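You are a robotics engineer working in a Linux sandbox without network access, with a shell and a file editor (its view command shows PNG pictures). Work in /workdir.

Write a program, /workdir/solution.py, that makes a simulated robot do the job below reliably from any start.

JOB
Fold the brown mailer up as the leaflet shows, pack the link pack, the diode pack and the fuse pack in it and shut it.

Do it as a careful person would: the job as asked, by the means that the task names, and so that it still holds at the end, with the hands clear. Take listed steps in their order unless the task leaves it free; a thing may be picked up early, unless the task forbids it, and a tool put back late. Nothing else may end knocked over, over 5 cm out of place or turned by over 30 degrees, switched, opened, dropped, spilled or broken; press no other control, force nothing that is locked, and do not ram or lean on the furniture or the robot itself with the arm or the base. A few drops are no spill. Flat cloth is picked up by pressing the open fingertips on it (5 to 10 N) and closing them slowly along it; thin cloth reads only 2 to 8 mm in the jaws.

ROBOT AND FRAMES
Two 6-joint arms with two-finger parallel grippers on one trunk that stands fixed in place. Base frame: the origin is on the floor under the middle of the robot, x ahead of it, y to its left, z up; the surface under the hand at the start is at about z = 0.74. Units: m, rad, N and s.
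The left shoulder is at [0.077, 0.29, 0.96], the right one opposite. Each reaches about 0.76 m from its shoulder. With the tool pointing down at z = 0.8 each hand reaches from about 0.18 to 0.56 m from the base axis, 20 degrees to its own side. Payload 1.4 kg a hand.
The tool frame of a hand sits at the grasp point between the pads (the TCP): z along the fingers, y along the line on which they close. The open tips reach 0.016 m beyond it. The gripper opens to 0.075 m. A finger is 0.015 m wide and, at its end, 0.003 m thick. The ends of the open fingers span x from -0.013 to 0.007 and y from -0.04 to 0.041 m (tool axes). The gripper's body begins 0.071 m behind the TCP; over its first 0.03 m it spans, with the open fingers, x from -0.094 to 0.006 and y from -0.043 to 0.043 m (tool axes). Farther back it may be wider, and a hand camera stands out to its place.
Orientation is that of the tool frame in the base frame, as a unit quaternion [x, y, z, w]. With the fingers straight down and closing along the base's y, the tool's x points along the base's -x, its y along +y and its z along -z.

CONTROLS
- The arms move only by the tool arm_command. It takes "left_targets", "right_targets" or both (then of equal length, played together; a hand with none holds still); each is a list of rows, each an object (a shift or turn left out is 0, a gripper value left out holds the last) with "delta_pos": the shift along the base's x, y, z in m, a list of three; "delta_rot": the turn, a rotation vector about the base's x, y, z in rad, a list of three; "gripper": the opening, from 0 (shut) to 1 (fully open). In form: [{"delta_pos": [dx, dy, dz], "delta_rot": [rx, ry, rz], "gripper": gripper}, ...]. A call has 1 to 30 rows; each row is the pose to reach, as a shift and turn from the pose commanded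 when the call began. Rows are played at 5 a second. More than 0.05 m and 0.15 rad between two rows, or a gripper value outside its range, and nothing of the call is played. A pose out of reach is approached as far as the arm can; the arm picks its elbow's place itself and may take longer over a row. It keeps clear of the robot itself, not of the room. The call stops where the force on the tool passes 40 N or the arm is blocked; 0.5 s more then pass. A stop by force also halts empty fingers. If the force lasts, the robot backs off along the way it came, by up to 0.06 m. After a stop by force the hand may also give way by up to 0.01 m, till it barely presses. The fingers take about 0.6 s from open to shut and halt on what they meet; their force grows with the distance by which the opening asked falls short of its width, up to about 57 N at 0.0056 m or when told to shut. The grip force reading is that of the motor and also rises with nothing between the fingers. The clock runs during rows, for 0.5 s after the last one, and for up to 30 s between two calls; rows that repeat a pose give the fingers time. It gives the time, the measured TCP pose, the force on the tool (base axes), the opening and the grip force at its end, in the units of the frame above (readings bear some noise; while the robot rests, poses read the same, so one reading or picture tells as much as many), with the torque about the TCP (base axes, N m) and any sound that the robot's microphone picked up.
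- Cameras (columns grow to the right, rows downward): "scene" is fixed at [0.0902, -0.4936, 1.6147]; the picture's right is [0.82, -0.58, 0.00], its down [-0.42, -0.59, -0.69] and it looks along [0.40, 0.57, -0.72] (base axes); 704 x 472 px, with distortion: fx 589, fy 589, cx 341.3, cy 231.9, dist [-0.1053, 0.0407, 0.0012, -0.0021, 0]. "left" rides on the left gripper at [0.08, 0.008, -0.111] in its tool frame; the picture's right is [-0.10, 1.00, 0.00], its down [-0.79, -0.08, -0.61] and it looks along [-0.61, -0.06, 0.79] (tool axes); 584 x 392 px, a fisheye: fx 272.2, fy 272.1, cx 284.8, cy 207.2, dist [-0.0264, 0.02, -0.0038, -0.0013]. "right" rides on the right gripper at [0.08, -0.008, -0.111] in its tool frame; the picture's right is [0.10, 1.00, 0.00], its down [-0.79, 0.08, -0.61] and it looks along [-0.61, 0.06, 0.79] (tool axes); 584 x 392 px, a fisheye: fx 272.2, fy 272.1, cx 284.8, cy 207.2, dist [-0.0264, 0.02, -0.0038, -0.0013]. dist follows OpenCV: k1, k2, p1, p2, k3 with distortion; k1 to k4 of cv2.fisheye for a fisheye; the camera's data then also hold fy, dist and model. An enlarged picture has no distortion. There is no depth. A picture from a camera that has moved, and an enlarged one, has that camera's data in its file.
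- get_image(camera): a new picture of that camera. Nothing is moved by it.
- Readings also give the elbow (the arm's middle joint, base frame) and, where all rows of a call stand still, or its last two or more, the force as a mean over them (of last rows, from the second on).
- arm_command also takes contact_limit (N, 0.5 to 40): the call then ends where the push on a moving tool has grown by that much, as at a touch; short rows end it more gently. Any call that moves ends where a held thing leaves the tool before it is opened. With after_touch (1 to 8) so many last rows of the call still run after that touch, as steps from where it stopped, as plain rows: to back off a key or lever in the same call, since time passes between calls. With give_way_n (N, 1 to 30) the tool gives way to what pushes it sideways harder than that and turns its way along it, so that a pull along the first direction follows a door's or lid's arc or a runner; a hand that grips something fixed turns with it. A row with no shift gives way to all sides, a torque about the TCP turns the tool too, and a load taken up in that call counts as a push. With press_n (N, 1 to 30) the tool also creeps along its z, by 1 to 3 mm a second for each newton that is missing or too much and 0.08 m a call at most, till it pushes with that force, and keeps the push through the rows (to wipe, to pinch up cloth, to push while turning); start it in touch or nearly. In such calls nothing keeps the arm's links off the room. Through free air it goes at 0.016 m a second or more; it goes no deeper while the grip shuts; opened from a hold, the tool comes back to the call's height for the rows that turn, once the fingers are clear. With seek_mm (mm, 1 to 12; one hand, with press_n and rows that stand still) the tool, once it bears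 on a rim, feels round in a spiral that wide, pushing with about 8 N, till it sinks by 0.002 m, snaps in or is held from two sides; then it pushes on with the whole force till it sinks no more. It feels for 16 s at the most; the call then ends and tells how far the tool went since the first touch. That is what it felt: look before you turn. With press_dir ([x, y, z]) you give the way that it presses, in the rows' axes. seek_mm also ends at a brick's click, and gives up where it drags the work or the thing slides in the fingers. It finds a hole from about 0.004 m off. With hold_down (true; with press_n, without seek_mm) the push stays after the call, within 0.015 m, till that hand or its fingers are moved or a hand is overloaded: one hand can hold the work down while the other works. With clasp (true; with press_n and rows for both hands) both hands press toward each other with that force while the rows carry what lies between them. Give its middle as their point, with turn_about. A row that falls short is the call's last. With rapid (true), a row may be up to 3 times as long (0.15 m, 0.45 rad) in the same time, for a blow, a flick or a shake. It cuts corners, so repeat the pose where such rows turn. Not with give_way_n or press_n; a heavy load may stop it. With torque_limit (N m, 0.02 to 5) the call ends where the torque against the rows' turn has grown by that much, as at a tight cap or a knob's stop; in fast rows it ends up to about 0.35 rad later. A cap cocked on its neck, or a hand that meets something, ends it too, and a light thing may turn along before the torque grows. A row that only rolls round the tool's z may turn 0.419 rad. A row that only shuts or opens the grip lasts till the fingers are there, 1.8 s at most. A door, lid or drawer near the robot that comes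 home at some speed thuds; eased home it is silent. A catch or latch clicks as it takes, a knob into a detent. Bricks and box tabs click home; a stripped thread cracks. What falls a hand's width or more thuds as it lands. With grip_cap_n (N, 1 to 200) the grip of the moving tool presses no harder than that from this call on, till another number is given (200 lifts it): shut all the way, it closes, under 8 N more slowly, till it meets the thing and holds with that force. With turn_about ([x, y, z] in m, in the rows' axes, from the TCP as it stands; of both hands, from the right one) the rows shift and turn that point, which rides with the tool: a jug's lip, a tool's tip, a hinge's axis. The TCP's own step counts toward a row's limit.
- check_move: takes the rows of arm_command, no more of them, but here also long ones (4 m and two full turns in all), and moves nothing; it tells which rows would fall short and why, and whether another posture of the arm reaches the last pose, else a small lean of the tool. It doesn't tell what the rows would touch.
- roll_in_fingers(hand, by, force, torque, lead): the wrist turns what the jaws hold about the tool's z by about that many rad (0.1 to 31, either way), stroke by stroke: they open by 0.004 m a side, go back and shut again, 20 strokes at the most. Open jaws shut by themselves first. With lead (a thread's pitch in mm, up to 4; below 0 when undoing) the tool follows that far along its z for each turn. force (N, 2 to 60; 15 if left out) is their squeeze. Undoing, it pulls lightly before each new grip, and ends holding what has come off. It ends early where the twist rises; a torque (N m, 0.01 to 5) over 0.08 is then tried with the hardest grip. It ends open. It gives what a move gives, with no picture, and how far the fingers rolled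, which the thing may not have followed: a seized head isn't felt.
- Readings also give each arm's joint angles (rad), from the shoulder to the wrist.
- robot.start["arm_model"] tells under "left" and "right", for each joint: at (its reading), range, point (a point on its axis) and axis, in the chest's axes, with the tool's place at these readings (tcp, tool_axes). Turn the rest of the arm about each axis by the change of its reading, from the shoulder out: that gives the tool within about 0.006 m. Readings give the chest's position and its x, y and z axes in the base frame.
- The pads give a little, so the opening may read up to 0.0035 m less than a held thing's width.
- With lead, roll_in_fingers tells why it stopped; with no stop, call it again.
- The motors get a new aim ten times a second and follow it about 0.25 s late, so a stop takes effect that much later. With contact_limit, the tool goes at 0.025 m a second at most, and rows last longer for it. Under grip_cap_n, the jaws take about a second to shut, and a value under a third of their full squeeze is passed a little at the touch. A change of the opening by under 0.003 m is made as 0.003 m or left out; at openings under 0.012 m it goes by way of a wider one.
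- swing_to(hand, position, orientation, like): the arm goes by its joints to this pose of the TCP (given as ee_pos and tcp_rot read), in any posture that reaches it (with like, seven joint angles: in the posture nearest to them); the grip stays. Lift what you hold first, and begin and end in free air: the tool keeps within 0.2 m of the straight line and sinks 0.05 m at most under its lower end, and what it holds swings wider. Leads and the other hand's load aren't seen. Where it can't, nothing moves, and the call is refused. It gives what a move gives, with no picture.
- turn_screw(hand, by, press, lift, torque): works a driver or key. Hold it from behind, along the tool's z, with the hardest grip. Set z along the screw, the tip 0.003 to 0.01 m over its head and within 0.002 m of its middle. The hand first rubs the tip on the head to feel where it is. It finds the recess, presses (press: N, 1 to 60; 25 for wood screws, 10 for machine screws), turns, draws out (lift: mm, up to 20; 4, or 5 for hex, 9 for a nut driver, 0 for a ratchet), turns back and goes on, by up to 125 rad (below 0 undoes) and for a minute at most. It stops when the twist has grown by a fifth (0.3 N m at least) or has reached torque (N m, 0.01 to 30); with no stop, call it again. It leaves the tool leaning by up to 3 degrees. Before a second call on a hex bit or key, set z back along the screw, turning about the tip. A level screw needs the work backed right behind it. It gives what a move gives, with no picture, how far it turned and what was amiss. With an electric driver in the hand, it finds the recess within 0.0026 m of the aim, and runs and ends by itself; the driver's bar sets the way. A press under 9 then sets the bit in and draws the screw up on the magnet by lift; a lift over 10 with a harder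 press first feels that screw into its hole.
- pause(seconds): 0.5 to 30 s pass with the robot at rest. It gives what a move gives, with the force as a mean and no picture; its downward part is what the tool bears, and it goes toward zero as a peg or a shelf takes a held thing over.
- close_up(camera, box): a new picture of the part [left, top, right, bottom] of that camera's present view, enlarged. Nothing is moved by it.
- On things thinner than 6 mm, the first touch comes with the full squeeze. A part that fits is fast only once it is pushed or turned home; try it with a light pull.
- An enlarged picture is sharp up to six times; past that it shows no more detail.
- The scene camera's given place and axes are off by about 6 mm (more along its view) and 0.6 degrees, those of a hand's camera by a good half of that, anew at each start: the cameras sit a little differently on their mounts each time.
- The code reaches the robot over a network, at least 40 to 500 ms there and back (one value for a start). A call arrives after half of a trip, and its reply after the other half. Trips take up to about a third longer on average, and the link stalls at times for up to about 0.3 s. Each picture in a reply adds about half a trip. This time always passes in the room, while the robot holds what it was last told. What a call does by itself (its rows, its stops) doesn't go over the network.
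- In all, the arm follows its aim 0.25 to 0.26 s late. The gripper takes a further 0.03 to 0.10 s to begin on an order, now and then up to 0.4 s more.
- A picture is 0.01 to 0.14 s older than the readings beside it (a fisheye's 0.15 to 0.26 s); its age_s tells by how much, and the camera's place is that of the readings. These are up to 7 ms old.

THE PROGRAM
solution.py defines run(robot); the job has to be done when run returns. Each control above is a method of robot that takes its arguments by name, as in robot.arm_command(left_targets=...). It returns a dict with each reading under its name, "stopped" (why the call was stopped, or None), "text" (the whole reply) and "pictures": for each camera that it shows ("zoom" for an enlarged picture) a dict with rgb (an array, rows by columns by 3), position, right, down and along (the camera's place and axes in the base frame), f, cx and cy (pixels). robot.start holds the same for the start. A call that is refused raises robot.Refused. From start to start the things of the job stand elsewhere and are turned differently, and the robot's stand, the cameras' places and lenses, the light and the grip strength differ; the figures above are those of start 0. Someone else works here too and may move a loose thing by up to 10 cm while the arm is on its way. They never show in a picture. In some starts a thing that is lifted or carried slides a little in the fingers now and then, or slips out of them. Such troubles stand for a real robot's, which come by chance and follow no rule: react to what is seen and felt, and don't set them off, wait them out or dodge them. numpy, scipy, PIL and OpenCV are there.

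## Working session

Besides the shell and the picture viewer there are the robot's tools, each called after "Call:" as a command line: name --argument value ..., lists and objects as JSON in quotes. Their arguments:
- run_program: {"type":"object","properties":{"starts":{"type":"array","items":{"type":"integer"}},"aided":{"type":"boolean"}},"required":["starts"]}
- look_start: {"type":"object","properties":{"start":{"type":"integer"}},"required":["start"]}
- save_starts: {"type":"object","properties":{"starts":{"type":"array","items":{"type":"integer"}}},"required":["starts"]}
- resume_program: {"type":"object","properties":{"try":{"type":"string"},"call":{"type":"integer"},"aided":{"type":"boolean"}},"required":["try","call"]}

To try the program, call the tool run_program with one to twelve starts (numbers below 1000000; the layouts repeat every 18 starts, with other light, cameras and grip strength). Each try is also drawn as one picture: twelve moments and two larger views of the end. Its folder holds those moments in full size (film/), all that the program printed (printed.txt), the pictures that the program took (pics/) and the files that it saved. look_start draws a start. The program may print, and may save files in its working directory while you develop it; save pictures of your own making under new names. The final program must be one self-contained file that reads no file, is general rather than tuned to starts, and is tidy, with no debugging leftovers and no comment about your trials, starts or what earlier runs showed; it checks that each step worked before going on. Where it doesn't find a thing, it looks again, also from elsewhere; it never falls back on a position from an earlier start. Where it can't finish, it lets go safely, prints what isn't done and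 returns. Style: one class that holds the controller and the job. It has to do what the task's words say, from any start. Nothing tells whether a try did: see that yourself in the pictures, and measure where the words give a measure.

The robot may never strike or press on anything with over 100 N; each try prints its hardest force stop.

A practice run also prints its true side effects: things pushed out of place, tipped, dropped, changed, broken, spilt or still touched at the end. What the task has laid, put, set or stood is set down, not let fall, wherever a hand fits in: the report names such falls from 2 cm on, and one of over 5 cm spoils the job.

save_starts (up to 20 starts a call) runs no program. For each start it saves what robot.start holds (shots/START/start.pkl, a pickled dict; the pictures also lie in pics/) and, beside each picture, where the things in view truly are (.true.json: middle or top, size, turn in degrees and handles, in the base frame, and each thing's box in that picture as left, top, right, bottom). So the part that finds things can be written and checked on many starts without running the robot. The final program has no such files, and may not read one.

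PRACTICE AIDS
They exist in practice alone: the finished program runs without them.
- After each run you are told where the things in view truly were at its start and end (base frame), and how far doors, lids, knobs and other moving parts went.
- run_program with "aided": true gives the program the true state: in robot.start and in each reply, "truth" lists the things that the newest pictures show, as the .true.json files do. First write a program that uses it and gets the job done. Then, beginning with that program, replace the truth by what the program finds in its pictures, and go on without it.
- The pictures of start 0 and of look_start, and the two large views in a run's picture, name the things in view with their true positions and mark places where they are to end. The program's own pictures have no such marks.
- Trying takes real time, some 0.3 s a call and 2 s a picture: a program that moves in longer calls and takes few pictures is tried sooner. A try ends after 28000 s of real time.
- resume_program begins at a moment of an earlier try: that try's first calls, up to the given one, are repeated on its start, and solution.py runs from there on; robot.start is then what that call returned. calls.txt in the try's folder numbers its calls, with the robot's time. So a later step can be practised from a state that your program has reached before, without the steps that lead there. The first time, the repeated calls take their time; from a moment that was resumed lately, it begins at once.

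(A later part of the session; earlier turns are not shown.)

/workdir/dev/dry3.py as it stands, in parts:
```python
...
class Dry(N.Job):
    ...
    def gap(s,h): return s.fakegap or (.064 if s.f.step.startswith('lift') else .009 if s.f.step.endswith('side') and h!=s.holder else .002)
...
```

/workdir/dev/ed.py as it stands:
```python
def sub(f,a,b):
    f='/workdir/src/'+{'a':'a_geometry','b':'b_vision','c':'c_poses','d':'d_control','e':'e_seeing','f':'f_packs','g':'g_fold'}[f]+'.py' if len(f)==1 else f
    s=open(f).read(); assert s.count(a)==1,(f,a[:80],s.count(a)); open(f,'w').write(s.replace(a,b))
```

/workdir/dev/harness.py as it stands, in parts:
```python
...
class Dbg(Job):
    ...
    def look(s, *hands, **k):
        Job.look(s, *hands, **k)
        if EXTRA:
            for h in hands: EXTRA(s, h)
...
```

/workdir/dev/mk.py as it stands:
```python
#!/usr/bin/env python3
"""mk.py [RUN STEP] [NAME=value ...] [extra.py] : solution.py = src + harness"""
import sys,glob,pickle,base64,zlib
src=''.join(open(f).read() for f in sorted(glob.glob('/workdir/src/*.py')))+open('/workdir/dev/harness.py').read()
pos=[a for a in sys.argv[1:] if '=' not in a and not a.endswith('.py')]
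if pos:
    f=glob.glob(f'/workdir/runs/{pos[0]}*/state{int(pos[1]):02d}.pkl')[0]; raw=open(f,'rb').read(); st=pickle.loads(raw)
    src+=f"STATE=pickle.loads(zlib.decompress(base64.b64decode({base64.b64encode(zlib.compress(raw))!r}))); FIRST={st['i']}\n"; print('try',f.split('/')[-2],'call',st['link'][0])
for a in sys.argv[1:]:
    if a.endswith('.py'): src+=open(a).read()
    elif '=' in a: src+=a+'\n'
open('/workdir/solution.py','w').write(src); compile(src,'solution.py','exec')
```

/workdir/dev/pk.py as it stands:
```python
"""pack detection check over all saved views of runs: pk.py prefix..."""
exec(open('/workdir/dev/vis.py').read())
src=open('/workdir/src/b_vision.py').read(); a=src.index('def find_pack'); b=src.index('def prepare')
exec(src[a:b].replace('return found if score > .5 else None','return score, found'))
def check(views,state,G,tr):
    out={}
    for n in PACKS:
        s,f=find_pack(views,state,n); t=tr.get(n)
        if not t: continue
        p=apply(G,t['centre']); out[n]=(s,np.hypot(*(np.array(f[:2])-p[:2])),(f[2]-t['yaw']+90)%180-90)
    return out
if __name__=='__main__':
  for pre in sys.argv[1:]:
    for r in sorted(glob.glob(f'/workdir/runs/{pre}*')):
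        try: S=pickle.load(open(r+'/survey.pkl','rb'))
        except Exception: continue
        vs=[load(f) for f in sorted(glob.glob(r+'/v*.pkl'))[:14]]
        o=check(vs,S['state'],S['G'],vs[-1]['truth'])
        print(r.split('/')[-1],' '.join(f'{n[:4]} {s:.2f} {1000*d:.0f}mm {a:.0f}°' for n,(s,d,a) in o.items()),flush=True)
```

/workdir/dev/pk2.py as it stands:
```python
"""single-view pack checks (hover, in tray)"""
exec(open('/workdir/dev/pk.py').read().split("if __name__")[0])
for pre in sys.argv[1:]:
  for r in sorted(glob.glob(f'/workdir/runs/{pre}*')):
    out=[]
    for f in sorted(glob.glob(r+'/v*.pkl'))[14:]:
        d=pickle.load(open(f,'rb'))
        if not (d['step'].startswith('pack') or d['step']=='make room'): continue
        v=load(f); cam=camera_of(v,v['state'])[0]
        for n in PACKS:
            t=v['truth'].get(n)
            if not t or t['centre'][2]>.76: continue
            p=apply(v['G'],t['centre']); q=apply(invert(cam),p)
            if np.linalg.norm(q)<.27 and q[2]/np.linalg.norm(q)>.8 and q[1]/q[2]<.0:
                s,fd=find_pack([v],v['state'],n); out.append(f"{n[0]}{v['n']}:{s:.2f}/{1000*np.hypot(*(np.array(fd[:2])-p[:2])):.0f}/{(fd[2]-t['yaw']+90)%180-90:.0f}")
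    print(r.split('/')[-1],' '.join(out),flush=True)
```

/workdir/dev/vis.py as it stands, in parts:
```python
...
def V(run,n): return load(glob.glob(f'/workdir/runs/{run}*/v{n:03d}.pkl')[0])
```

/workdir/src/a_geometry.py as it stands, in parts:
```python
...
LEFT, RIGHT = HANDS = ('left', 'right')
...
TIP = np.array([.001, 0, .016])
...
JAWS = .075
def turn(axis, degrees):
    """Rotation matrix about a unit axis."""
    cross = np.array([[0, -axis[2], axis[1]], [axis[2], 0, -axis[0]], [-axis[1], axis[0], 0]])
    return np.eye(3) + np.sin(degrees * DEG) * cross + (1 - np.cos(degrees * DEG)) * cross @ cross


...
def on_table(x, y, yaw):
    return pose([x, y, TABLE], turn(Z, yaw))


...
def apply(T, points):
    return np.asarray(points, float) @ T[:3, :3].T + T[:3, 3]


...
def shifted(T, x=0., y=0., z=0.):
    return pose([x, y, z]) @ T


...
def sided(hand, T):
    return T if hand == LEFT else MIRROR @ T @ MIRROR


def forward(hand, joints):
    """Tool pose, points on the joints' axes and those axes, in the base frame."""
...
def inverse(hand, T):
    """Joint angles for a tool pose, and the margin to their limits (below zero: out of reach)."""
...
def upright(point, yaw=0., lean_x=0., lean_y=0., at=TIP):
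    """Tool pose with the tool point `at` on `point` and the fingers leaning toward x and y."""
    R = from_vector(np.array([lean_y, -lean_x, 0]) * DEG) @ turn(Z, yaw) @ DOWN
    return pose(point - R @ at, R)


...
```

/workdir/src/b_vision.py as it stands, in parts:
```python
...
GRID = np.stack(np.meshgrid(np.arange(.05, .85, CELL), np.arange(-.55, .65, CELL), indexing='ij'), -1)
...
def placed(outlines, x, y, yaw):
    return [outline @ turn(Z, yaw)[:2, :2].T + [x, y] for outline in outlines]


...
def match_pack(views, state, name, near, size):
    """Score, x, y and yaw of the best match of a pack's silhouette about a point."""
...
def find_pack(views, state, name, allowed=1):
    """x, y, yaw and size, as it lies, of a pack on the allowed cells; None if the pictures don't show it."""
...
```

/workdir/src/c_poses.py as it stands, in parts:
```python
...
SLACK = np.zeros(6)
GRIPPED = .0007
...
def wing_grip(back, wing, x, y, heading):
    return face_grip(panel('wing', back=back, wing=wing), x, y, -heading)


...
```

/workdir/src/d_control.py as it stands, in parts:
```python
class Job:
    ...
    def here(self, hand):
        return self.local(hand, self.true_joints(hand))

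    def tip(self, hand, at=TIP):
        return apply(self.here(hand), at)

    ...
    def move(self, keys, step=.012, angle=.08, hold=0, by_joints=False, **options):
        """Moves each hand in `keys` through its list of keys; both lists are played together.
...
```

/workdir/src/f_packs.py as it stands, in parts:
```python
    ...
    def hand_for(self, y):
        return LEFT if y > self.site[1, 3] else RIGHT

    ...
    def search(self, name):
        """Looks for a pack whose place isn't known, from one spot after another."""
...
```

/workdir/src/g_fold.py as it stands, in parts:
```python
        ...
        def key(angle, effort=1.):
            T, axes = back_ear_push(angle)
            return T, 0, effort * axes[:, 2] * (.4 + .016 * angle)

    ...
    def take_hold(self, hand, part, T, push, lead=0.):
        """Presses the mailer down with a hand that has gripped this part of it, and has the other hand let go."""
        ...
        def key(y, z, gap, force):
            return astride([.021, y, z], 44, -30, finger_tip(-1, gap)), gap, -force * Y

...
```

View /workdir/pics/m1.png

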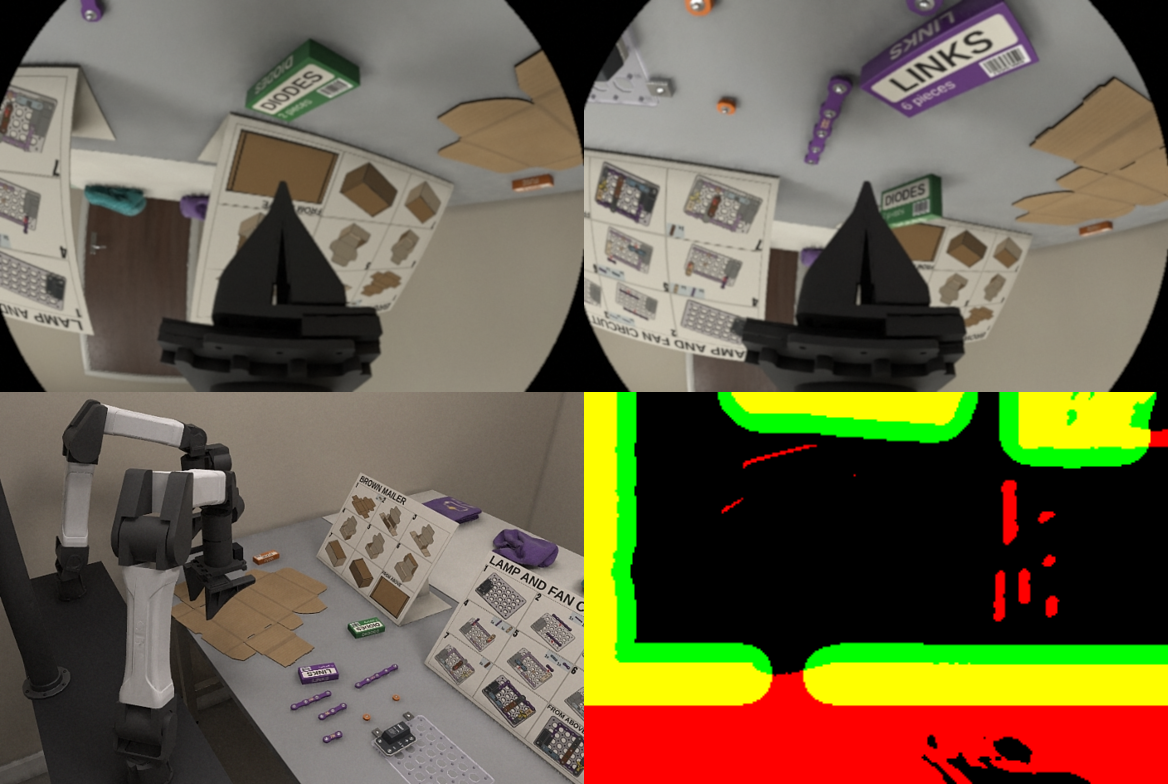

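```bash
cd /workdir; python3 - <<'E'
import sys; sys.path.insert(0,'dev')
from ed import sub
sub('f',"""        near_end = ((np.array(size[:2]) / 2 - .011) / (np.abs(turn(Z, heading - yaw)[:2, 0]) + 1e-6)).min()
        presses = [on_table(x, y, heading) @ upright([-back, 0, size[2]], 0, lean)
                   for back in (0, near_end) for lean in (10, 20, 0, 30, 38, -10, 45)]
""","""        safe = np.maximum(0, np.array(size[:2]) / 2 - [.014, .017])
        near_end = placed([np.clip(-.1 * turn(Z, heading - yaw)[:2, 0], -safe, safe)], x, y, yaw)[0]
        presses = [on_table(*spot, heading) @ upright([0, 0, size[2]], 0, lean)
                   for spot in ((x, y), near_end) for lean in (10, 20, 0, 30, 38, -10, 45)]
""")
sub('f',"""        x, y, yaw, size = pack
        hand = self.hand_for(y)
        poses = [on_table(x, y, yaw + flip) @ upright([.003, 0, size[2] - .01], 0, 33)""","""        x, y, yaw, _ = pack
        hand = self.hand_for(y)
        poses = [on_table(x, y, yaw + flip) @ upright([.003, 0, .007], 0, 33)""")
sub('b',"""        matches.append((*match_pack(nearest, state, name, GRID[cell], size), size))
""","""        for lying, doubt in ((size, 0), ((size[0], size[2], size[1]), .08)):
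            score, *place = match_pack(nearest, state, name, GRID[cell], lying)
            matches.append((score - doubt, *place, lying))
""")
E
python3 - <<'E'
exec(open('/workdir/dev/pk.py').read().split("if __name__")[0])
for n in range(17,23):
    v=V('076_start25',n); t0=time.time(); s,f=find_pack([v],v['state'],'diode pack'); print(n,round(s,2),np.round(f[:3],3),f[3],v['truth']['diode pack']['centre'],v['truth']['diode pack']['yaw'],round(time.time()-t0,1))
E
sed -i "s|/{(fd\[2\]-t\['yaw'\]+90)%180-90:.0f}\")|/{(fd[2]-t['yaw']+90)%180-90:.0f}\"+'SIDE'*(fd[3][2]>.02))|" dev/pk2.py
sed -i "s|out\[n\]=(s,|out[n]=(s*(-1 if f[3][2]>.02 else 1),|" dev/pk.py
(python3 dev/pk.py 076 075 > /tmp/pk1.txt &  python3 dev/pk2.py 075 076 > /tmp/pk2.txt; wait); grep -- " -0\." /tmp/pk1.txt; grep -o "^07[0-9a-z_]*\|[^ ]*SIDE" /tmp/pk2.txt | tr '\n' ' '; python3 dev/lg.py 076_start35 3 3 | cut -c1-150;  python3 dev/lg.py 076_start24 4 4 | cut -c1-150
```

```text
17 0.84 [ 0.687 -0.066 -9.   ] (0.085, 0.045, 0.017) [0.692, -0.064, 0.748] 170.0 1.0
18 0.49 [  0.749  -0.034 -12.   ] (0.085, 0.045, 0.017) [0.681, -0.095, 0.762] 166.0 1.2
19 0.86 [  0.682  -0.096 -21.   ] (0.085, 0.017, 0.045) [0.681, -0.095, 0.762] 166.0 1.1
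20 0.64 [ 0.715 -0.068 -9.   ] (0.085, 0.045, 0.017) [0.681, -0.095, 0.762] 166.0 1.0
21 0.68 [ 0.715 -0.079 -6.   ] (0.085, 0.045, 0.017) [0.681, -0.095, 0.762] 166.0 1.0
22 0.65 [ 0.621 -0.201  0.   ] (0.085, 0.045, 0.017) [0.559, -0.214, 0.762] 163.0 0.9
075_start1 075_start11 075_start13 075_start16 075_start6 075_start7 076_start18 076_start20 076_start22 076_start24 076_start25 076_start26 076_start31 076_start35 == 3 lift the left flap call 76 t 107
77 pinch_up L(-12,212,44)e(-4,2,-1)g74f[-5,1,1] box(0,-0)0
78 pinch_up L(-14,212,11)e(-6,3,-2)g74f[1,1,3]
79 pinch_up L(-13,211,4)e(-5,1,-2)g74f[-2,3,19]
80 pinch_up L(-14,211,0)e(-1,0,-1)g74f[1,-2,19]
81 pinch_up L(-14,211,0)e(-1,5,-1)g68f[-1,3,22] box(-1,3)0
82 pinch_up L(-13,211,4)e(0,5,-2)g68f[-1,5,10] li=6
83 pinch_up L(-14,182,4)e(-1,-14,-25)g6.7f[-2,3,13] box(2,4)1
84 pinch_up L(-10,206,64)e(3,-2,1)g74f[-1,-1,-3] box(2,-0)2
LOC v35 [ 0.378  0.057 -1.699] 0.3s 0.98 off(1,-2)0.9 li=6/7
87 pinch_up L(-8,212,44)e(-0,3,-2)g74f[-5,2,1] box(1,-2)1
88 pinch_up L(-13,212,11)e(-5,2,-3)g74f[1,1,2]
89 pinch_up L(-13,211,4)e(-5,2,-2)g74f[-1,2,19]
90 pinch_up L(-13,212,0)e(-0,1,-1)g74f[-1,-3,19]
91 pinch_up L(-13,212,0)e(-1,6,-1)g66f[-3,4,25] box(-0,2)-0
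92 pinch_up L(-12,211,5)e(1,5,-1)g65f[-2,4,10] li=14
93 pinch_up L(-12,197,23)e(0,1,-5)g58f[-1,6,19] box(3,2)1 li=55
94 pinch_up L(-10,206,65)e(3,-2,2)g74f[-1,-2,-3] box(5,0)2 li=24
LOC v36 [0.383 0.059 0.223] 0.3s 0.97 off(0,-1)0.0 li=24/19
== 4 lift the right flap call 195 t 384
196 pinch_up R(-12,210,43)e(-4,0,-3)g74f[-6,3,1] box(1,-1)0
197 pinch_up R(-13,210,12)e(-5,0,-1)g74f[0,0,2]
198 pinch_up R(-13,209,3)e(-5,-0,-3)g74f[0,1,16]
199 pinch_up R(-12,208,1)e(0,-1,-0)g74f[3,-5,8]
200 pinch_up R(-13,207,-1)e(-1,2,-2)g67f[-2,5,18] box(-0,-3)0
201 pinch_up R(-15,208,3)e(-2,3,-3)g67f[-1,5,19] ri=6
202 pinch_up R(-13,188,13)e(-0,-6,-16)g34f[-4,6,16] box(3,-3)-1 ri=13
203 pinch_up R(-14,205,64)e(-1,-0,1)g74f[-1,0,-4] box(2,-1)-2
LOC v70 [0.344 0.09  0.173] 4.2s 0.80 off(1,1)-0.6 ri=13/12
```

```bash
cd /workdir; python3 dev/lg.py 076_start22 8 10 | cut -c1-170 | grep -v "fold_front_ear\|grip_front" | head -60
```

```text
== 8 fold the right back ear call 135 t 249
136 grip_from_side L(63,142,183)e(0,4,-4)g54f[-7,-2,-1] box(1,-2)0 back=86 rw=9
137 grip_from_side L(59,88,104)e(-4,5,-3)g54f[1,1,2]
138 grip L(62,87,104)e(-0,4,-3)g2.2f[-2,1,3] box(-1,-3)1
139 take_hold L(54,90,101)e(-5,7,-6)g2.2f[6,1,13] R(60,120,119)e(2,-1,5)g2.1f[3,-1,-2] box(-5,-5)3 lw=-3 rw=12
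140 release R(63,173,205)e(4,-1,5)g35f[0,-2,-4]
LOC v38 [0.339 0.06  2.593] 0.1s 0.97 off(1,-2)0.1
143 steady L(55,90,101)e(-4,7,-6)g2.2f[5,3,12] box(1,-2)0 back=93 lid=-4
146 grip R(-56,60,44)e(1,-2,-0)g2.7f[0,2,6] front=90
SLACK? 147 [984. 324.] YES
148 shift_tray R(-8,67,43)e(-12,-1,-1)g2.7f[-9,4,7] L(115,80,97)e(-11,8,-10)g2.2f[5,3,16] box(46,-9)-2 front=93 back=83 lid=3
149 steady L(45,91,91)e(-15,8,-16)g2.2f[3,4,26] box(-14,-1)1 back=86 lid=-1 lw=1
150 release R(-70,63,118)e(-4,1,-5)g34f[-2,-1,-3] front=88
LOC v39 [0.385 0.055 1.641] 0.1s 0.99 off(1,-3)0.0 lw=1/-3
154 steady L(51,88,91)e(-8,5,-15)g2.2f[5,3,28] box(1,-3)0 back=95 lid=-8
157 grip R(-60,58,40)e(-3,-4,-4)g2.5f[0,1,4]
158 shift_tray R(-53,60,40)e(-13,-2,-4)g2.5f[-10,1,4] L(65,88,98)e(-15,8,-9)g2.2f[0,2,18] front=92 back=87 lid=-4 lw=1
159 steady L(43,91,92)e(-16,8,-15)g2.2f[6,6,27] box(-14,-2)2
160 release R(-69,57,122)e(-3,-4,2)g35f[0,0,-4] front=88 back=84 lid=2
LOC v40 [0.386 0.053 1.475] 0.1s 1.00 off(0,-1)0.2 lw=1/-3
163 steady L(54,92,91)e(-2,9,-16)g2.2f[6,6,29] box(0,-1)0 back=90 lid=-3
164 fold_back_ear R(76,172,61)e(-3,-0,-3)g0.0f[-8,-1,1] lw=3
165 fold_back_ear R(82,124,12)e(-7,-3,-2)g0.0f[-5,0,4]
167 fold_back_ear R(36,66,21)e(4,-5,4)g0.0f[-3,2,4] box(0,-2)0 rbe=157
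168 fold_back_ear R(24,168,78)e(-0,-3,1)g0.0f[-1,-2,-4] rbe=89
LOC v41 [0.384 0.054 2.044] 0.3s 1.00 off(2,-3)-0.4 lid=-3/3 lw=3/-2
171 steady L(55,88,91)e(-4,5,-16)g2.2f[5,0,30] box(2,-3)-0
== 9 fold the right front ear call 171 t 327
175 grip R(-47,122,39)e(-4,-4,-3)g2.1f[-5,4,0] box(-0,-3)-1 tilt1
LOC v42 [0.384 0.053 2.213] 0.1s 1.00 off(1,-1)-0.6 lid=-3/2 lw=3/-2
181 steady L(77,91,86)e(15,8,-21)g2.2f[2,3,30] box(2,-1)-1 back=70 lid=20
== 10 fold the left back ear call 181 t 356
182 grip_from_side R(50,136,183)e(-3,-2,-4)g54f[-7,-1,-1] box(-79,8)3 tilt46 back=45 lid=76 lbe=2 lw=1 rw=9
183 grip_from_side R(48,79,106)e(-5,-4,-1)g54f[-1,2,3]
SLACK? 184 [1716. 1298.]
184 grip R(49,79,103)e(-4,-4,-4)g0.0f[-4,2,2] box(-82,8)3 tilt46
RECOVER the grip missed the card
SLACK? 185 [1792. 1460.]
185 steady L(24,107,31)e(-38,24,-76)g2.2f[4,0,16]
186 withdraw R(46,111,185)e(-3,-1,0)g25f[0,-1,-2]
LOC v43 [0.384 0.053 2.213] 4.7s 0.15 ERR True off(-82,8)3.4 BAD back=45/91! lid=76/2! lbe=2/-0 lw=1/-2
LOC v43 [0.384 0.053 2.213] 9.0s 0.28 ERR True off(-82,8)3.4 BAD back=45/91! lid=76/2! lbe=2/-0 lw=1/-2
LOC v44 [0.384 0.053 2.213] 9.4s 0.25 ERR True off(-82,8)3.4 BAD back=45/91! lid=76/2! lbe=2/-0 lw=1/-2
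194 withdraw R(-16,259,252)e(2,-2,8)g25f[0,0,-2] box(-83,8)3 tilt46
TEXT 197 row 6 (left hand):  at 40 N (the readings
197 withdraw L(-6,131,6)e(0,0,0)g24f[1,1,3] box(-117,3)3 tilt37 lid=50 lbe=-1 lw=-1 STOP stopped in row 6 (left hand): the force on the tool passed its l
END fold the left back ear 197 409.9  box(-117,3)3 tilt37 back=44 lid=50 lbe=-1 lo=1 li=20 lw=-1 rfe=83 rt=-1 ri=21
```

```bash
cd /workdir; python3 - <<'E'
import sys; sys.path.insert(0,'dev')
from ed import sub
sub('g',"""        self.take_hold(RIGHT, 'wing', wing_grip(86, 5, *at), [-3, 0, -16], lag)
        self.look(LEFT, expected={'back': 85, 'lid': 2, 'right wing': 5})
""","""        # The wing is bent back, or it would stand in the way of the side flap.
        self.take_hold(RIGHT, 'wing', wing_grip(86, -8, *at), [-3, 0, -16], lag)
        self.look(LEFT, expected={'back': 85, 'lid': 2, 'right wing': -4})
""")
sub('g',"""        if self.gap(self.holder) < GRIPPED:
            raise RuntimeError('the hold on the mailer was lost')
        self.move({self.holder: (shifted(self.hold, self.hold_lead), 0, self.hold_push)}, hold=1)
""","""        self.move({self.holder: (shifted(self.hold, self.hold_lead), 0, self.hold_push)}, hold=1)
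        if not self.is_held():
            raise RuntimeError('the hold on the mailer was lost')

    def is_held(self):
        return self.gap(self.holder) > GRIPPED and np.linalg.norm(self.tip(self.holder) - apply(self.hold, TIP)) < .028
""")
sub('g',"if self.holder and self.gap(self.holder) < GRIPPED:","if self.holder and not self.is_held():")
sub('g',"# Leaning the back wall out lifts its ear's corner, on which the rising wall would jam.","# Leaning the lid back takes its wing out of the flap's way.")
sub('g',"""        self.move({hand: [key(.085, .08, JAWS, 1), key(.055, .083, JAWS, 3), key(.072, .074, .044, 5)]},
                  step=.006, hold=7, grip_cap_n=12)
""","""        for at in ((.1, .08, JAWS, 1), (.092, .078, .06, 2), (.082, .076, .05, 4), (.072, .074, .044, 5)):
            self.move({hand: key(*at)}, step=.006, hold=3, grip_cap_n=12)
""")
sub('d','''        Card that slides off a fingertip slackens both arms, and ends the call if one is running. The aims are then
        taken up again.
''','''        Card that slides off a fingertip ends the call and slackens both arms. The aims are then taken up again.
''')
E
cat dev/dry3.py | head -60; for l in 0 7; do python3 dev/dry3.py $l 2>&1 | tail -3; done;  python3 dev/dry3.py 0 .38 .09 | tail -3; python3 dev/dry3.py 0 .38 .01 | tail -3;  python3 dev/dry3.py 0 .34 .09 | tail -3
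```

```text
"""dry3.py LAYOUT [x y [trayx]] : dry run of src/*.py with stubbed vision"""
import glob,pickle
exec(open('/workdir/dev/dry2.py').read().split("\nif __name__")[0])
ns={}; exec(''.join(open(f).read() for f in sorted(glob.glob('/workdir/src/*.py'))),ns); N=type('N',(),{k:staticmethod(v) if callable(v) and not isinstance(v,type) else v for k,v in ns.items() if not k.startswith('__')})
import os; ELSEWHERE=os.environ.get('ELSE')
class Dry(N.Job):
    def __init__(s,f,place=None): s.f=f; s.aims=[]; s.opening={h:1 for h in HANDS}; s.fixed=place; s.rec=[]; s.fakegap=None; N.Job.__init__(s,f)
    def servo_pose(s,h,q,w): s.aims.append((h,q)); s.rec.append((s.f.step,h,q,w)); return N.Job.servo_pose(s,h,q,w)
    def play(s,rows,options):
        A=[]; it=iter(s.aims)
        for row in rows:
            for h,(T,g) in row.items():
                if g is not None: s.opening[h]=min(1,g/.075)
                a=next(it,None)
                if a: A.append((*a,s.opening[h]))
        s.aims=[]; fr=s.frame; s.frame=s.mailer(); quick=len(A)>0 and getattr(s,'intravel',False)
        s.f.look(s,A[::2]+A[1::2][-1:] if len(rows[0])==1 else A,{c:s.bend(c) for c in N.CREASES} if quick else None); s.frame=fr
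        N.Job.play(s,rows,options); s.reading['text']='click'
    def travel(s,*a,**k): s.intravel=True; N.Job.travel(s,*a,**k); s.intravel=False
    def gap(s,h): return s.fakegap or (.064 if s.f.step.startswith('lift') else .009 if s.f.step.endswith('side') and h!=s.holder else .002)
    def misfit(s,c): return 0
    def rest(s,*hands,at=N.LOOKOUTS[0]): s.frame=s.site; s.travel({h:(at,0,N.SLACK) for h in hands},hold=2); s.frame=s.mailer()
    def view(s,h): return None
    def locate(s,views,expected):
        for c,a in expected.items(): s.state[N.BENDS][N.CREASES.index(c)]=a[0] if isinstance(a,tuple) else a
        s.frame=s.mailer(); s.nloc=getattr(s,'nloc',0)+1
        return not(ELSEWHERE and s.nloc%3 and sys._getframe(1).f_code.co_name=='look')
    def recover(s,e): raise
    def survey(s):
        T={t['name']:t for t in s.f.truth}; m=T['brown mailer']; s.state[N.PLACE]=[*m['centre'][:2],m['yaw']+90]
        for x,y,z,*t in N.SURVEY: N.Job.travel(s,{h:(N.upright([x,y,z],*t),0) for h in HANDS})
        s.true={n:[*T[n]['centre'][:2],T[n]['yaw'],N.PACKS[n][0]] for n in N.PACKS}; s.packs=dict(s.true); ns['find_pack']=lambda v,st,n,*a:s.true[n]
        G=N.GRID; y0=m['centre'][1]; s.obstacles=((G[...,0]<.2)|(G[...,1]>y0+.39)|((G[...,0]>max(.63,m['centre'][0]+.305))&(abs(G[...,1]-y0)<.2))|((G[...,1]<y0-.345)&(G[...,0]>.27)&(G[...,0]<.56)&(G[...,1]>y0-.36))|((G[...,1]<y0-.42)&(G[...,0]>.62))).astype(np.float32)
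        s.walls=N.grown(cv2.erode(s.obstacles*(G[...,0]>.25),np.ones((11,11))),.06)
        if s.fixed:
            s.state[N.PLACE]=[*s.fixed[:2],0]; s.frame=s.site=s.mailer(); s.walls*=0
            for n,p in zip(N.PACKS,((.45,-.25),(.4,-.27),(.45,.33))): s.packs[n]=s.true[n]=[*p,0,N.PACKS[n][0]]
    def clear_site(s):
        if not s.fixed: N.Job.clear_site(s); print('  site',s.site[:2,3].round(3))
    def slide(s,name,hand,press,shift):
        print('  slide',name,np.round(s.true[name][:3],2),np.round(shift,3),hand,'lean',round(np.degrees(np.arccos(-press[2,2])))); N.Job.slide(s,name,hand,press,shift)
        s.packs[name]=s.true[name]=[s.true[name][0]+shift[0],s.true[name][1]+shift[1],*s.true[name][2:]]
    def carry(s,hand,name,T):
        s.fakegap=s.packs[name][3][1]; N.Job.carry(s,hand,name,T); s.fakegap=None; s.packs[name]=s.true[name]=[*ap(s.mailer(),[.007,N.SLOTS[name],0])[:2],0,N.PACKS[name][0]]
    def withdraw(s,h): raise
    def wait(s,t):
        if t==1: raise
        N.Job.wait(s,t)
def dry(n,place=None,quiet=False,only=None):
    f=Fake2(n,quiet); j=Dry(f,place)
    if place and len(place)>2: ns['TRAY_X']=place[2]
    for name,goal,step,*a in j.steps():
        f.step=name
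        if only and not only(name,j): continue
        try: step(*a)
        except (RuntimeError,TypeError) as e: f.say('ERROR '+str(e),0)
    return f,j
if __name__=='__main__':
    f,j=dry(int(sys.argv[1]),[float(a) for a in sys.argv[2:]]); print('t',round(f.t),'calls',f.calls); pickle.dump(j.rec,open('/tmp/rec.pkl','wb'))
  !! fold the right wing call 161 ERROR the hold on the mailer was lost 0 
  !! fold the left wing call 168 ERROR the hold on the mailer was lost 0 
t 482 calls 180
  !! fold the right wing call 183 ERROR the hold on the mailer was lost 0 
  !! fold the left wing call 190 ERROR the hold on the mailer was lost 0 
t 536 calls 202
  !! fold the right wing call 157 ERROR the hold on the mailer was lost 0 
  !! fold the left wing call 164 ERROR the hold on the mailer was lost 0 
t 473 calls 176
  !! fold the right wing call 157 ERROR the hold on the mailer was lost 0 
  !! fold the left wing call 164 ERROR the hold on the mailer was lost 0 
t 473 calls 176
  !! fold the right wing call 153 ERROR the hold on the mailer was lost 0 
  !! fold the left wing call 160 ERROR the hold on the mailer was lost 0 
t 459 calls 172
```

```bash
cd /workdir; sed -i 's/    def misfit(s,c): return 0/    def is_held(s): return True/' dev/dry3.py; for a in "0 .38 .09" "0 .38 .01" "0 .34 .01" "7" "17" "5" "6"; do python3 dev/dry3.py $a | tail -4; done; grep -h "steady" runs/075_start*/log.txt runs/076_start18/log.txt | python3 -c "
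import sys,re,numpy as np
E=np.array([[int(x) for x in re.search(r'e\((.*?)\)',l)[1].split(',')] for l in sys.stdin if 'e(' in l]); n=np.linalg.norm(E,axis=1); print(len(n),np.percentile(n,[50,90,99,100]))"
```

```text
  !! fold the right back ear call 63 table right -20.6 row 15/16
  !! fold the right back ear call 64 table right -20.9 row 1/6
  !! fold the left wing call 228 wall -1.64 row 6/7
t 633 calls 244
  !! raise the front wall call 42 table left -14.3 row 3/7
  !! fold the right back ear call 63 table right -11.9 row 15/16
  !! fold the right back ear call 64 table right -12.8 row 1/6
t 633 calls 244
  !! raise the front wall call 42 table left -4.8 row 3/7
  !! fold the right back ear call 63 table right -4.84 row 13/14
  !! fold the right back ear call 64 table right -5.56 row 0/6
t 635 calls 244
  !! fold the right back ear call 83 table right -19.2 row 0/6
  slide link pack [  0.27  -0.13 161.  ] [ 0.072 -0.016] right lean 0
  !! fold the left wing call 254 wall -1.64 row 6/7
t 696 calls 270
  !! fold the right back ear call 68 table right -13.4 row 0/6
  slide link pack [  0.3   -0.24 -41.  ] [0.016 0.   ] right lean 0
  slide fuse pack [  0.66   0.28 -61.  ] [-0.04  -0.008] left lean 30
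t 672 calls 259
  !! fold the right back ear call 79 table right -15.7 row 0/6
  slide fuse pack [ 0.56  0.37 45.  ] [0.    0.008] left lean 20
  !! fold the left wing call 247 wall -1.64 row 6/7
t 680 calls 263
  !! pack the fuse pack call 200 wall -23 row 0/3
  !! pack the fuse pack call 201 wall -23.1 row 0/7
  !! fold the left wing call 244 wall -1.64 row 6/7
t 683 calls 260
158 [ 9.2736185  12.08304597 51.48450787 63.12685641]
```

```bash
cd /workdir; python3 dev/dry3.py 6; sed -n '/^class Fake2/,/^if __name/p' dev/dry2.py | head -60
```

```text
  slide link pack [ 0.57 -0.15  9.  ] [ 0.04  -0.032] right lean 20
  slide diode pack [   0.62   -0.05 -139.  ] [ 0.072 -0.08 ] right lean 45
  site [0.34 0.09]
  !! fold the right back ear call 75 table right -15 row 13/14
  !! fold the right back ear call 76 table right -15.7 row 0/6
  slide diode pack [   0.69   -0.13 -139.  ] [-0.088 -0.04 ] right lean 45
  !! pack the fuse pack call 197 wall -32.2 row 6/9
  !! pack the fuse pack call 198 wall -32.1 row 1/4
  !! pack the fuse pack call 199 wall -23 row 0/1
  !! pack the fuse pack call 200 wall -23 row 0/3
  !! pack the fuse pack call 201 wall -23.1 row 0/7
  !! fold the left wing call 244 wall -1.64 row 6/7
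t 683 calls 260
class Fake2(Fake):
    def __init__(s,n,quiet=False): Fake.__init__(s,n); s.warn=[]; s.step=''; s.quiet=quiet; s.calls=0; s.trace=[]; s.first=s.start
    def say(s,kind,val,txt=''):
        s.warn.append((s.step,kind,val))
        if not s.quiet: print(f'  !! {s.step} call {s.calls} {kind} {val:.3g} {txt}')
    def goto(s,h,T):
        s.qc[h],e=ik(h,T,s.qc[h]); s.q[h]=np.clip(s.q[h],s.qc[h]+BIAS-DEAD,s.qc[h]+BIAS+DEAD); w=s.worst
        c=np.vstack(armparts(h,s.qc[h],s.g[h])[:-2]); w['deck '+h]=min(w.get('deck '+h,99),1000*np.maximum(c[:,0]-.16,c[:,2]-.87).min()); w['limit '+h]=min(w.get('limit '+h,9),-e)
    def check(s): s.worst['gap']=min(s.worst.get('gap',999),1000*gap(s.qc['left'],s.qc['right'],s.g['left'],s.g['right']))
    def arm_command(s,**kw):
        s.worst={}; s.calls+=1; r=Fake.arm_command(s,**kw)
        for k,v in s.worst.items():
            if v<{'deck':5,'limit':.02,'gap':30}[k.split()[0]]: s.say(k,v)
        return r
    def get_image(s,camera):
        p=s.start['pictures'][camera]; T=fk(camera,np.delete(s.first[camera+'_joint angles'],2)); C=fk(camera,s.q[camera])@inv(T)@campose(p)
        return dict(truth=s.truth,pictures={camera:dict(p,position=C[:3,3],right=C[:3,0],down=C[:3,1],along=C[:3,2])})
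    def look(s,j,aims,ang=None,held=()):
        """aims: list of (hand, joints, opening)"""
        w={}
        def low(k,v,i):
            if v<w.get(k,(999,))[0]: w[k]=(v,i)
        F=frames({SHORT[k]:v for k,v in ang.items()}) if ang is not None else None; s.trace.append((s.step,j.frame.copy(),aims))
        for i,(h,q,g) in enumerate(aims):
            parts=armparts(h,q,g); low('table '+h,1000*(np.vstack(parts[4:-2])[32:,2].min()-.74)-12,i); low('elbow '+h,2.7-q[2],i)
            if h=='left': low('wall',1000*(.385+j.frame[1,3]-np.vstack(parts)[:,1].max()),i)
            if F and not s.quiet:
                L=toolcloud(g,.006); C=ap(inv(j.frame),np.vstack([ap(fk(h,q),L[L[:,2]<-.016]),cloud(parts[-5:-2],.015)]))
                for n in PANELS: low(f'near {h} {n}',pdist(C,F,n).min()-4,i)
        for k,(v,i) in w.items():
            if v<0: s.say(k,v,f'row {i}/{len(aims)}')
if __name__=='__main__':
```

```bash
cd /workdir; sed -i "s/wing_grip(86, -8, \*at)/wing_grip(86, 5, *at)/" src/g_fold.py; python3 dev/dry3.py 6 | grep "back ear"; sed -i "s/wing_grip(86, 5, \*at)/wing_grip(86, -8, *at)/" src/g_fold.py; grep -n "86, -8" src/g_fold.py; python3 - <<'E'
exec(''.join(open(f'/workdir/src/{f}.py').read() for f in ('a_geometry','b_vision','c_poses')))
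for x,y in ((.34,.09),(.38,.09),(.38,.01),(.34,.01)):
  for w in (5,-8):
    T=on_table(x,y,0)@sided(RIGHT,wing_grip(86,w,.178,.112,100)); q,m=inverse(RIGHT,T); print(x,y,w,q.round(2),round(m,2),forward(RIGHT,q)[1][3].round(3))
E
```

```text
  !! fold the right back ear call 76 table right -3.46 row 0/6
142:        self.take_hold(RIGHT, 'wing', wing_grip(86, -8, *at), [-3, 0, -16], lag)
0.34 0.09 5 [ 0.31  0.53  2.31 -0.82  0.42 -0.35] 0.39 [ 0.33  -0.213  0.972]
0.34 0.09 -8 [ 0.28  0.61  2.   -0.13  0.21 -0.83] 0.17 [ 0.394 -0.204  0.995]
0.38 0.09 5 [ 0.28  0.61  2.13 -0.68  0.4  -0.38] 0.36 [ 0.371 -0.211  0.974]
0.38 0.09 -8 [ 0.25  0.73  1.76  0.1   0.19 -0.94] 0.16 [ 0.439 -0.202  1.   ]
0.38 0.01 5 [ 0.07  0.55  2.09 -0.18  0.23 -0.81] 0.2 [ 0.387 -0.276  0.997]
0.38 0.01 -8 [ 0.07  0.91  1.39  1.31  0.18 -1.98] 0.08 [ 0.51  -0.27   1.003]
0.34 0.01 5 [ 0.08  0.45  2.29 -0.3   0.24 -0.78] 0.2 [ 0.346 -0.277  0.996]
0.34 0.01 -8 [ 0.07  0.77  1.66  1.15  0.18 -1.94] 0.12 [ 0.468 -0.27   1.004]
```

```bash
cd /workdir; python3 - <<'E'
import sys; sys.path.insert(0,'dev')
from ed import sub
sub('g',"""        # The wing is bent back, or it would stand in the way of the side flap.
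        self.take_hold(RIGHT, 'wing', wing_grip(86, -8, *at), [-3, 0, -16], lag)
        self.look(LEFT, expected={'back': 85, 'lid': 2, 'right wing': -4})
""","""        self.take_hold(RIGHT, 'wing', wing_grip(86, 5, *at), [-3, 0, -16], lag)
        self.look(LEFT, expected={'back': 85, 'lid': 2, 'right wing': 5})
""")
sub('g',"""        T, aside = self.here(hand), .055 * (part != 'front')
        self.move({hand: [(T, 0, SLACK)] + [(T, .035)] * 3 + [shifted(T, 0, aside, .08)]}, step=.025)
""","""        T = self.here(hand)
        way = [(0, .055 * (part != 'front'), .08)]
        if (hand, part) == (RIGHT, 'lid'):
            # The wing by which the lid was raised is brushed back, out of the side flap's way.
            way = [(0, .048, 0), (.013, .048, 0), *[(.025, .048, 0)] * 5, (.025, .075, .02), (0, .075, .08)]
        self.move({hand: [(T, 0, SLACK)] + [(T, .035)] * 3 + [shifted(T, *shift) for shift in way]}, step=.025)
""")
E
for a in "0 .38 .09" "0 .38 .01" "17"; do python3 dev/dry3.py $a | tail -6; done; python3 dev/mk.py
```

```text
  !! raise the front wall call 42 table left -3.28 row 3/7
  !! fold the right back ear call 63 table right -0.605 row 11/12
  !! fold the right back ear call 64 table right -8.15 row 1/6
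  !! fold the left wing call 228 wall -1.64 row 6/7
t 633 calls 244
  !! raise the front wall call 42 table left -14.3 row 3/7
t 633 calls 244
  site [0.376 0.055]
  !! raise the front wall call 46 table left -6.66 row 3/7
  !! fold the right back ear call 68 table right -2.88 row 0/6
  slide link pack [  0.3   -0.24 -41.  ] [0.016 0.   ] right lean 0
  slide fuse pack [  0.66   0.28 -61.  ] [-0.04  -0.008] left lean 30
t 672 calls 259
```

Call:
run_program --starts '[36,37,39,41,42,43,44,45,46,49,52,53]' --aided true

```text
start 36: the program ran to its end; ended at 800 s after 397 calls; force stops 1, the hardest at 40 N; side effects: none; picture: runs/077_start36/film.png
truly, at the start (base frame, m): brown mailer middle [0.42, 0.045, 0.741], turned -96.0 degrees; link pack middle [0.505, -0.244, 0.748], turned 4.0 degrees; brown mailer inside top [0.424, 0.045, 0.743], turned -96.0 degrees; diode pack middle [0.607, -0.185, 0.748], turned 57.0 degrees; fuse pack middle [0.552, 0.317, 0.748], turned -154.0 degrees; brown mailer left front ear middle [0.346, 0.178, 0.741], turned to -0.0 degrees (shut 90.0, open 0.0); brown mailer front wall middle [0.332, 0.054, 0.741], turned to 0.0 degrees (shut 90.0, open 0.0); brown mailer left outer wall middle [0.434, 0.181, 0.741], turned to -0.0 degrees (shut 90.0, open 0.0); brown mailer left wall top middle [0.438, 0.216, 0.741], turned to 0.0 degrees (shut 90.0, open 0.0); two-stud strip middle [0.36, -0.405, 0.745], turned -5.0 degrees; brown mailer left inner wall middle [0.441, 0.251, 0.741], turned to 0.0 degrees (shut 90.0, open 0.0); three-stud strip middle [0.4, -0.35, 0.745], turned 1.0 degrees; brown mailer right front ear middle [0.321, -0.07, 0.741], turned to -0.0 degrees (shut 90.0, open 0.0);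 brown mailer left back ear middle [0.52, 0.161, 0.741], turned to 0.0 degrees (shut 90.0, open 0.0); orange riser middle [0.45, -0.4, 0.745], turned -86.0 degrees; four-stud strip middle [0.38, -0.3, 0.745], turned -3.0 degrees
truly, at the end (base frame, m): brown mailer right wall top middle [0.371, -0.049, 0.807], turned to 89.6 degrees (shut 90.0, open 0.0); brown mailer right outer wall middle [0.371, -0.053, 0.774], turned to 89.6 degrees (shut 90.0, open 0.0); brown mailer right lid wing middle [0.372, -0.042, 0.78], turned to 89.1 degrees (shut 90.0, open 0.0); brown mailer right inner wall middle [0.371, -0.046, 0.775], turned to 89.8 degrees (shut 90.0, open 0.0); brown mailer left wall top middle [0.375, 0.151, 0.807], turned to 89.8 degrees (shut 90.0, open 0.0); brown mailer left outer wall middle [0.375, 0.154, 0.774], turned to 89.6 degrees (shut 90.0, open 0.0); brown mailer left lid wing middle [0.376, 0.143, 0.78], turned to 89.1 degrees (shut 90.0, open 0.0); brown mailer left inner wall middle [0.375, 0.147, 0.775], turned to 89.6 degrees (shut 90.0, open 0.0); four-stud strip middle [0.38, -0.3, 0.745], turned -3.0 degrees; brown mailer lid middle [0.373, 0.051, 0.804], turned to 91.3 degrees (shut 90.0, open 0.0); brown mailer front wall middle [0.316, 0.052, 0.774], turned to 89.2 degrees (shut 90.0, open 0.0); brown mailer tuck flap middle [0.319, 0.052, 0.773], turned to 88.4 degrees (shut 90.0, open 0.0); three-stud strip middle [0.4, -0.35, 0.745], turned 1.0 degrees; two-stud strip middle [0.36, -0.405, 0.745], turned -5.0 degrees; five-stud strip middle [0.55, -0.315, 0.745], turned 2.0 degrees; orange riser middle [0.45, -0.4, 0.745], turned -86.0 degrees
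truly, parts that move: brown mailer left front ear turns from 90 (shut) to 0 (open) degrees: -0 at the start, -26.6 to 150.8 on the way, 89.5 at the end; brown mailer front wall turns from 90 (shut) to 0 (open) degrees: 0 at the start, 0 to 146.1 on the way, 89.2 at the end; brown mailer left outer wall turns from 90 (shut) to 0 (open) degrees: -0 at the start, -0.1 to 90.4 on the way, 89.6 at the end; brown mailer left wall top turns from 90 (shut) to 0 (open) degrees: 0 at the start, -0.1 to 91.2 on the way, 89.8 at the end; brown mailer left inner wall turns from 90 (shut) to 0 (open) degrees: 0 at the start, 0 to 134.9 on the way, 89.6 at the end; brown mailer right front ear turns from 90 (shut) to 0 (open) degrees: -0 at the start, -26.6 to 150.1 on the way, 89.5 at the end; brown mailer left back ear turns from 90 (shut) to 0 (open) degrees: 0 at the start, 0 to 151 on the way, 89.5 at the end; brown mailer right wall top turns from 90 (shut) to 0 (open) degrees: 0 at the start, -0.8 to 90.6 on the way, 89.6 at the end
Setback: stopped in row 4 (right hand): the force on the tool passed its limit at 40 N (the readings are from after the stop); the commanded pose is now the measured one
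END shut the lid 397 800  box(-1,1)0 lfe=90 lo=90 lt=90 li=90 lw=89 rfe=90 rbe=90 ro=90 rt=90 ri=90 rw=89

start 37: the program ran to its end; ended at 780 s after 385 calls; force stops 0; side effects: none; picture: runs/077_start37/film.png
truly, at the start (base frame, m): brown mailer middle [0.272, -0.003, 0.741], turned -69.0 degrees; link pack middle [0.581, -0.307, 0.748], turned -126.0 degrees; brown mailer inside top [0.276, -0.001, 0.743], turned -69.0 degrees; diode pack middle [0.511, -0.189, 0.748], turned 24.0 degrees; fuse pack middle [0.488, 0.261, 0.748], turned 121.0 degrees; brown mailer right outer wall middle [0.32, -0.13, 0.741], turned to -0.0 degrees (shut 90.0, open 0.0); brown mailer right wall top middle [0.333, -0.164, 0.741], turned to 0.0 degrees (shut 90.0, open 0.0); brown mailer right inner wall middle [0.345, -0.197, 0.741], turned to 0.0 degrees (shut 90.0, open 0.0); brown mailer right front ear middle [0.234, -0.151, 0.741], turned to -0.0 degrees (shut 90.0, open 0.0); brown mailer left outer wall middle [0.224, 0.124, 0.741], turned to -0.0 degrees (shut 90.0, open 0.0); brown mailer right back ear middle [0.398, -0.089, 0.741], turned to 0.0 degrees (shut 90.0, open 0.0); brown mailer left back ear middle [0.31, 0.145, 0.741], turned to 0.0 degrees (shut 90.0, open 0.0); brown mailer left wall top middle [0.212, 0.158, 0.741], turned to 0.0 degrees (shut 90.0, open 0.0); brown mailer left inner wall middle [0.199, 0.191, 0.741], turned to 0.0 degrees (shut 90.0, open 0.0); brown mailer left front ear middle [0.146, 0.083, 0.741], turned to -0.0 degrees (shut 90.0, open 0.0); brown mailer back wall middle [0.356, 0.029, 0.741], turned to -0.0 degrees (shut 90.0, open 0.0)
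truly, at the end (base frame, m): brown mailer right wall top middle [0.401, -0.057, 0.807], turned to 87.1 degrees (shut 90.0, open 0.0); brown mailer left wall top middle [0.395, 0.143, 0.807], turned to 90.2 degrees (shut 90.0, open 0.0); brown mailer right outer wall middle [0.401, -0.061, 0.774], turned to 89.6 degrees (shut 90.0, open 0.0); brown mailer left outer wall middle [0.395, 0.146, 0.774], turned to 89.6 degrees (shut 90.0, open 0.0); brown mailer right lid wing middle [0.402, -0.049, 0.78], turned to 90.5 degrees (shut 90.0, open 0.0); brown mailer right inner wall middle [0.401, -0.054, 0.775], turned to 92.2 degrees (shut 90.0, open 0.0); brown mailer left lid wing middle [0.397, 0.135, 0.78], turned to 89.1 degrees (shut 90.0, open 0.0); brown mailer left inner wall middle [0.395, 0.139, 0.775], turned to 89.1 degrees (shut 90.0, open 0.0); brown mailer lid middle [0.399, 0.043, 0.804], turned to 91.3 degrees (shut 90.0, open 0.0); brown mailer front wall middle [0.341, 0.041, 0.774], turned to 89.2 degrees (shut 90.0, open 0.0); brown mailer tuck flap middle [0.344, 0.041, 0.773], turned to 88.3 degrees (shut 90.0, open 0.0); four-stud strip middle [0.28, -0.35, 0.745], turned -3.0 degrees; five-stud strip middle [0.45, -0.365, 0.745], turned 2.0 degrees; three-stud strip middle [0.3, -0.4, 0.745], turned 1.0 degrees; orange riser middle [0.35, -0.45, 0.745], turned -86.0 degrees; orange riser middle [0.44, -0.44, 0.745], turned -95.0 degrees
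truly, parts that move: brown mailer right outer wall turns from 90 (shut) to 0 (open) degrees: -0 at the start, -0.1 to 90.5 on the way, 89.6 at the end; brown mailer right wall top turns from 90 (shut) to 0 (open) degrees: 0 at the start, -0.9 to 87.6 on the way, 87.1 at the end; brown mailer right inner wall turns from 90 (shut) to 0 (open) degrees: 0 at the start, 0 to 137.4 on the way, 92.2 at the end; brown mailer right front ear turns from 90 (shut) to 0 (open) degrees: -0 at the start, -25.8 to 150.2 on the way, 89.5 at the end; brown mailer left outer wall turns from 90 (shut) to 0 (open) degrees: -0 at the start, -0.1 to 90.4 on the way, 89.6 at the end; brown mailer right back ear turns from 90 (shut) to 0 (open) degrees: 0 at the start, -0.1 to 154.2 on the way, 89.5 at the end; brown mailer left back ear turns from 90 (shut) to 0 (open) degrees: 0 at the start, -0.1 to 150.5 on the way, 89.5 at the end; brown mailer left wall top turns from 90 (shut) to 0 (open) degrees: 0 at the start, -0.1 to 91.6 on the way, 90.2 at the end
END shut the lid 385 780  box(-1,0)0 lfe=90 lbe=90 lo=90 lt=90 li=89 lw=89 rfe=90 rbe=90 ro=90 rt=87 ri=92 rw=90

start 39: the program ran to its end; ended at 736 s after 355 calls; force stops 0; side effects: none; picture: runs/077_start39/film.png
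truly, at the start (base frame, m): brown mailer middle [0.341, 0.039, 0.741], turned -76.0 degrees; link pack middle [0.271, -0.219, 0.748], turned 149.0 degrees; brown mailer inside top [0.345, 0.04, 0.743], turned -76.0 degrees; diode pack middle [0.598, -0.239, 0.748], turned 1.0 degrees; fuse pack middle [0.443, 0.302, 0.748], turned -44.0 degrees; brown mailer left back ear middle [0.395, 0.181, 0.741], turned to 0.0 degrees (shut 90.0, open 0.0); brown mailer left outer wall middle [0.308, 0.17, 0.741], turned to -0.0 degrees (shut 90.0, open 0.0); brown mailer left wall top middle [0.299, 0.205, 0.741], turned to 0.0 degrees (shut 90.0, open 0.0); brown mailer left inner wall middle [0.29, 0.239, 0.741], turned to 0.0 degrees (shut 90.0, open 0.0); brown mailer left lid wing middle [0.484, 0.194, 0.741], turned to 0.0 degrees (shut 90.0, open 0.0); brown mailer left front ear middle [0.225, 0.138, 0.741], turned to -0.0 degrees (shut 90.0, open 0.0); brown mailer back wall middle [0.427, 0.06, 0.741], turned to -0.0 degrees (shut 90.0, open 0.0); brown mailer right front ear middle [0.287, -0.104, 0.741], turned to -0.0 degrees (shut 90.0, open 0.0); brown mailer right wall top middle [0.383, -0.128, 0.741], turned to 0.0 degrees (shut 90.0, open 0.0); brown mailer right outer wall middle [0.374, -0.093, 0.741], turned to -0.0 degrees (shut 90.0, open 0.0); brown mailer right inner wall middle [0.392, -0.162, 0.741], turned to 0.0 degrees (shut 90.0, open 0.0)
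truly, at the end (base frame, m): brown mailer right wall top middle [0.382, -0.05, 0.807], turned to 89.5 degrees (shut 90.0, open 0.0); brown mailer left wall top middle [0.376, 0.15, 0.807], turned to 86.2 degrees (shut 90.0, open 0.0); brown mailer right outer wall middle [0.382, -0.053, 0.774], turned to 89.6 degrees (shut 90.0, open 0.0); brown mailer right lid wing middle [0.382, -0.042, 0.78], turned to 89.1 degrees (shut 90.0, open 0.0); brown mailer right inner wall middle [0.381, -0.046, 0.775], turned to 89.9 degrees (shut 90.0, open 0.0); brown mailer left outer wall middle [0.376, 0.154, 0.774], turned to 89.6 degrees (shut 90.0, open 0.0); brown mailer left lid wing middle [0.377, 0.142, 0.78], turned to 89.1 degrees (shut 90.0, open 0.0); brown mailer left inner wall middle [0.376, 0.146, 0.775], turned to 93.2 degrees (shut 90.0, open 0.0); four-stud strip middle [0.33, -0.3, 0.745], turned -3.0 degrees; brown mailer lid middle [0.379, 0.05, 0.804], turned to 91.1 degrees (shut 90.0, open 0.0); three-stud strip middle [0.35, -0.35, 0.745], turned 1.0 degrees; brown mailer front wall middle [0.322, 0.048, 0.774], turned to 89.2 degrees (shut 90.0, open 0.0); brown mailer tuck flap middle [0.325, 0.049, 0.773], turned to 88.5 degrees (shut 90.0, open 0.0); five-stud strip middle [0.5, -0.315, 0.745], turned 2.0 degrees; two-stud strip middle [0.31, -0.405, 0.745], turned -5.0 degrees; orange riser middle [0.4, -0.4, 0.745], turned -86.0 degrees
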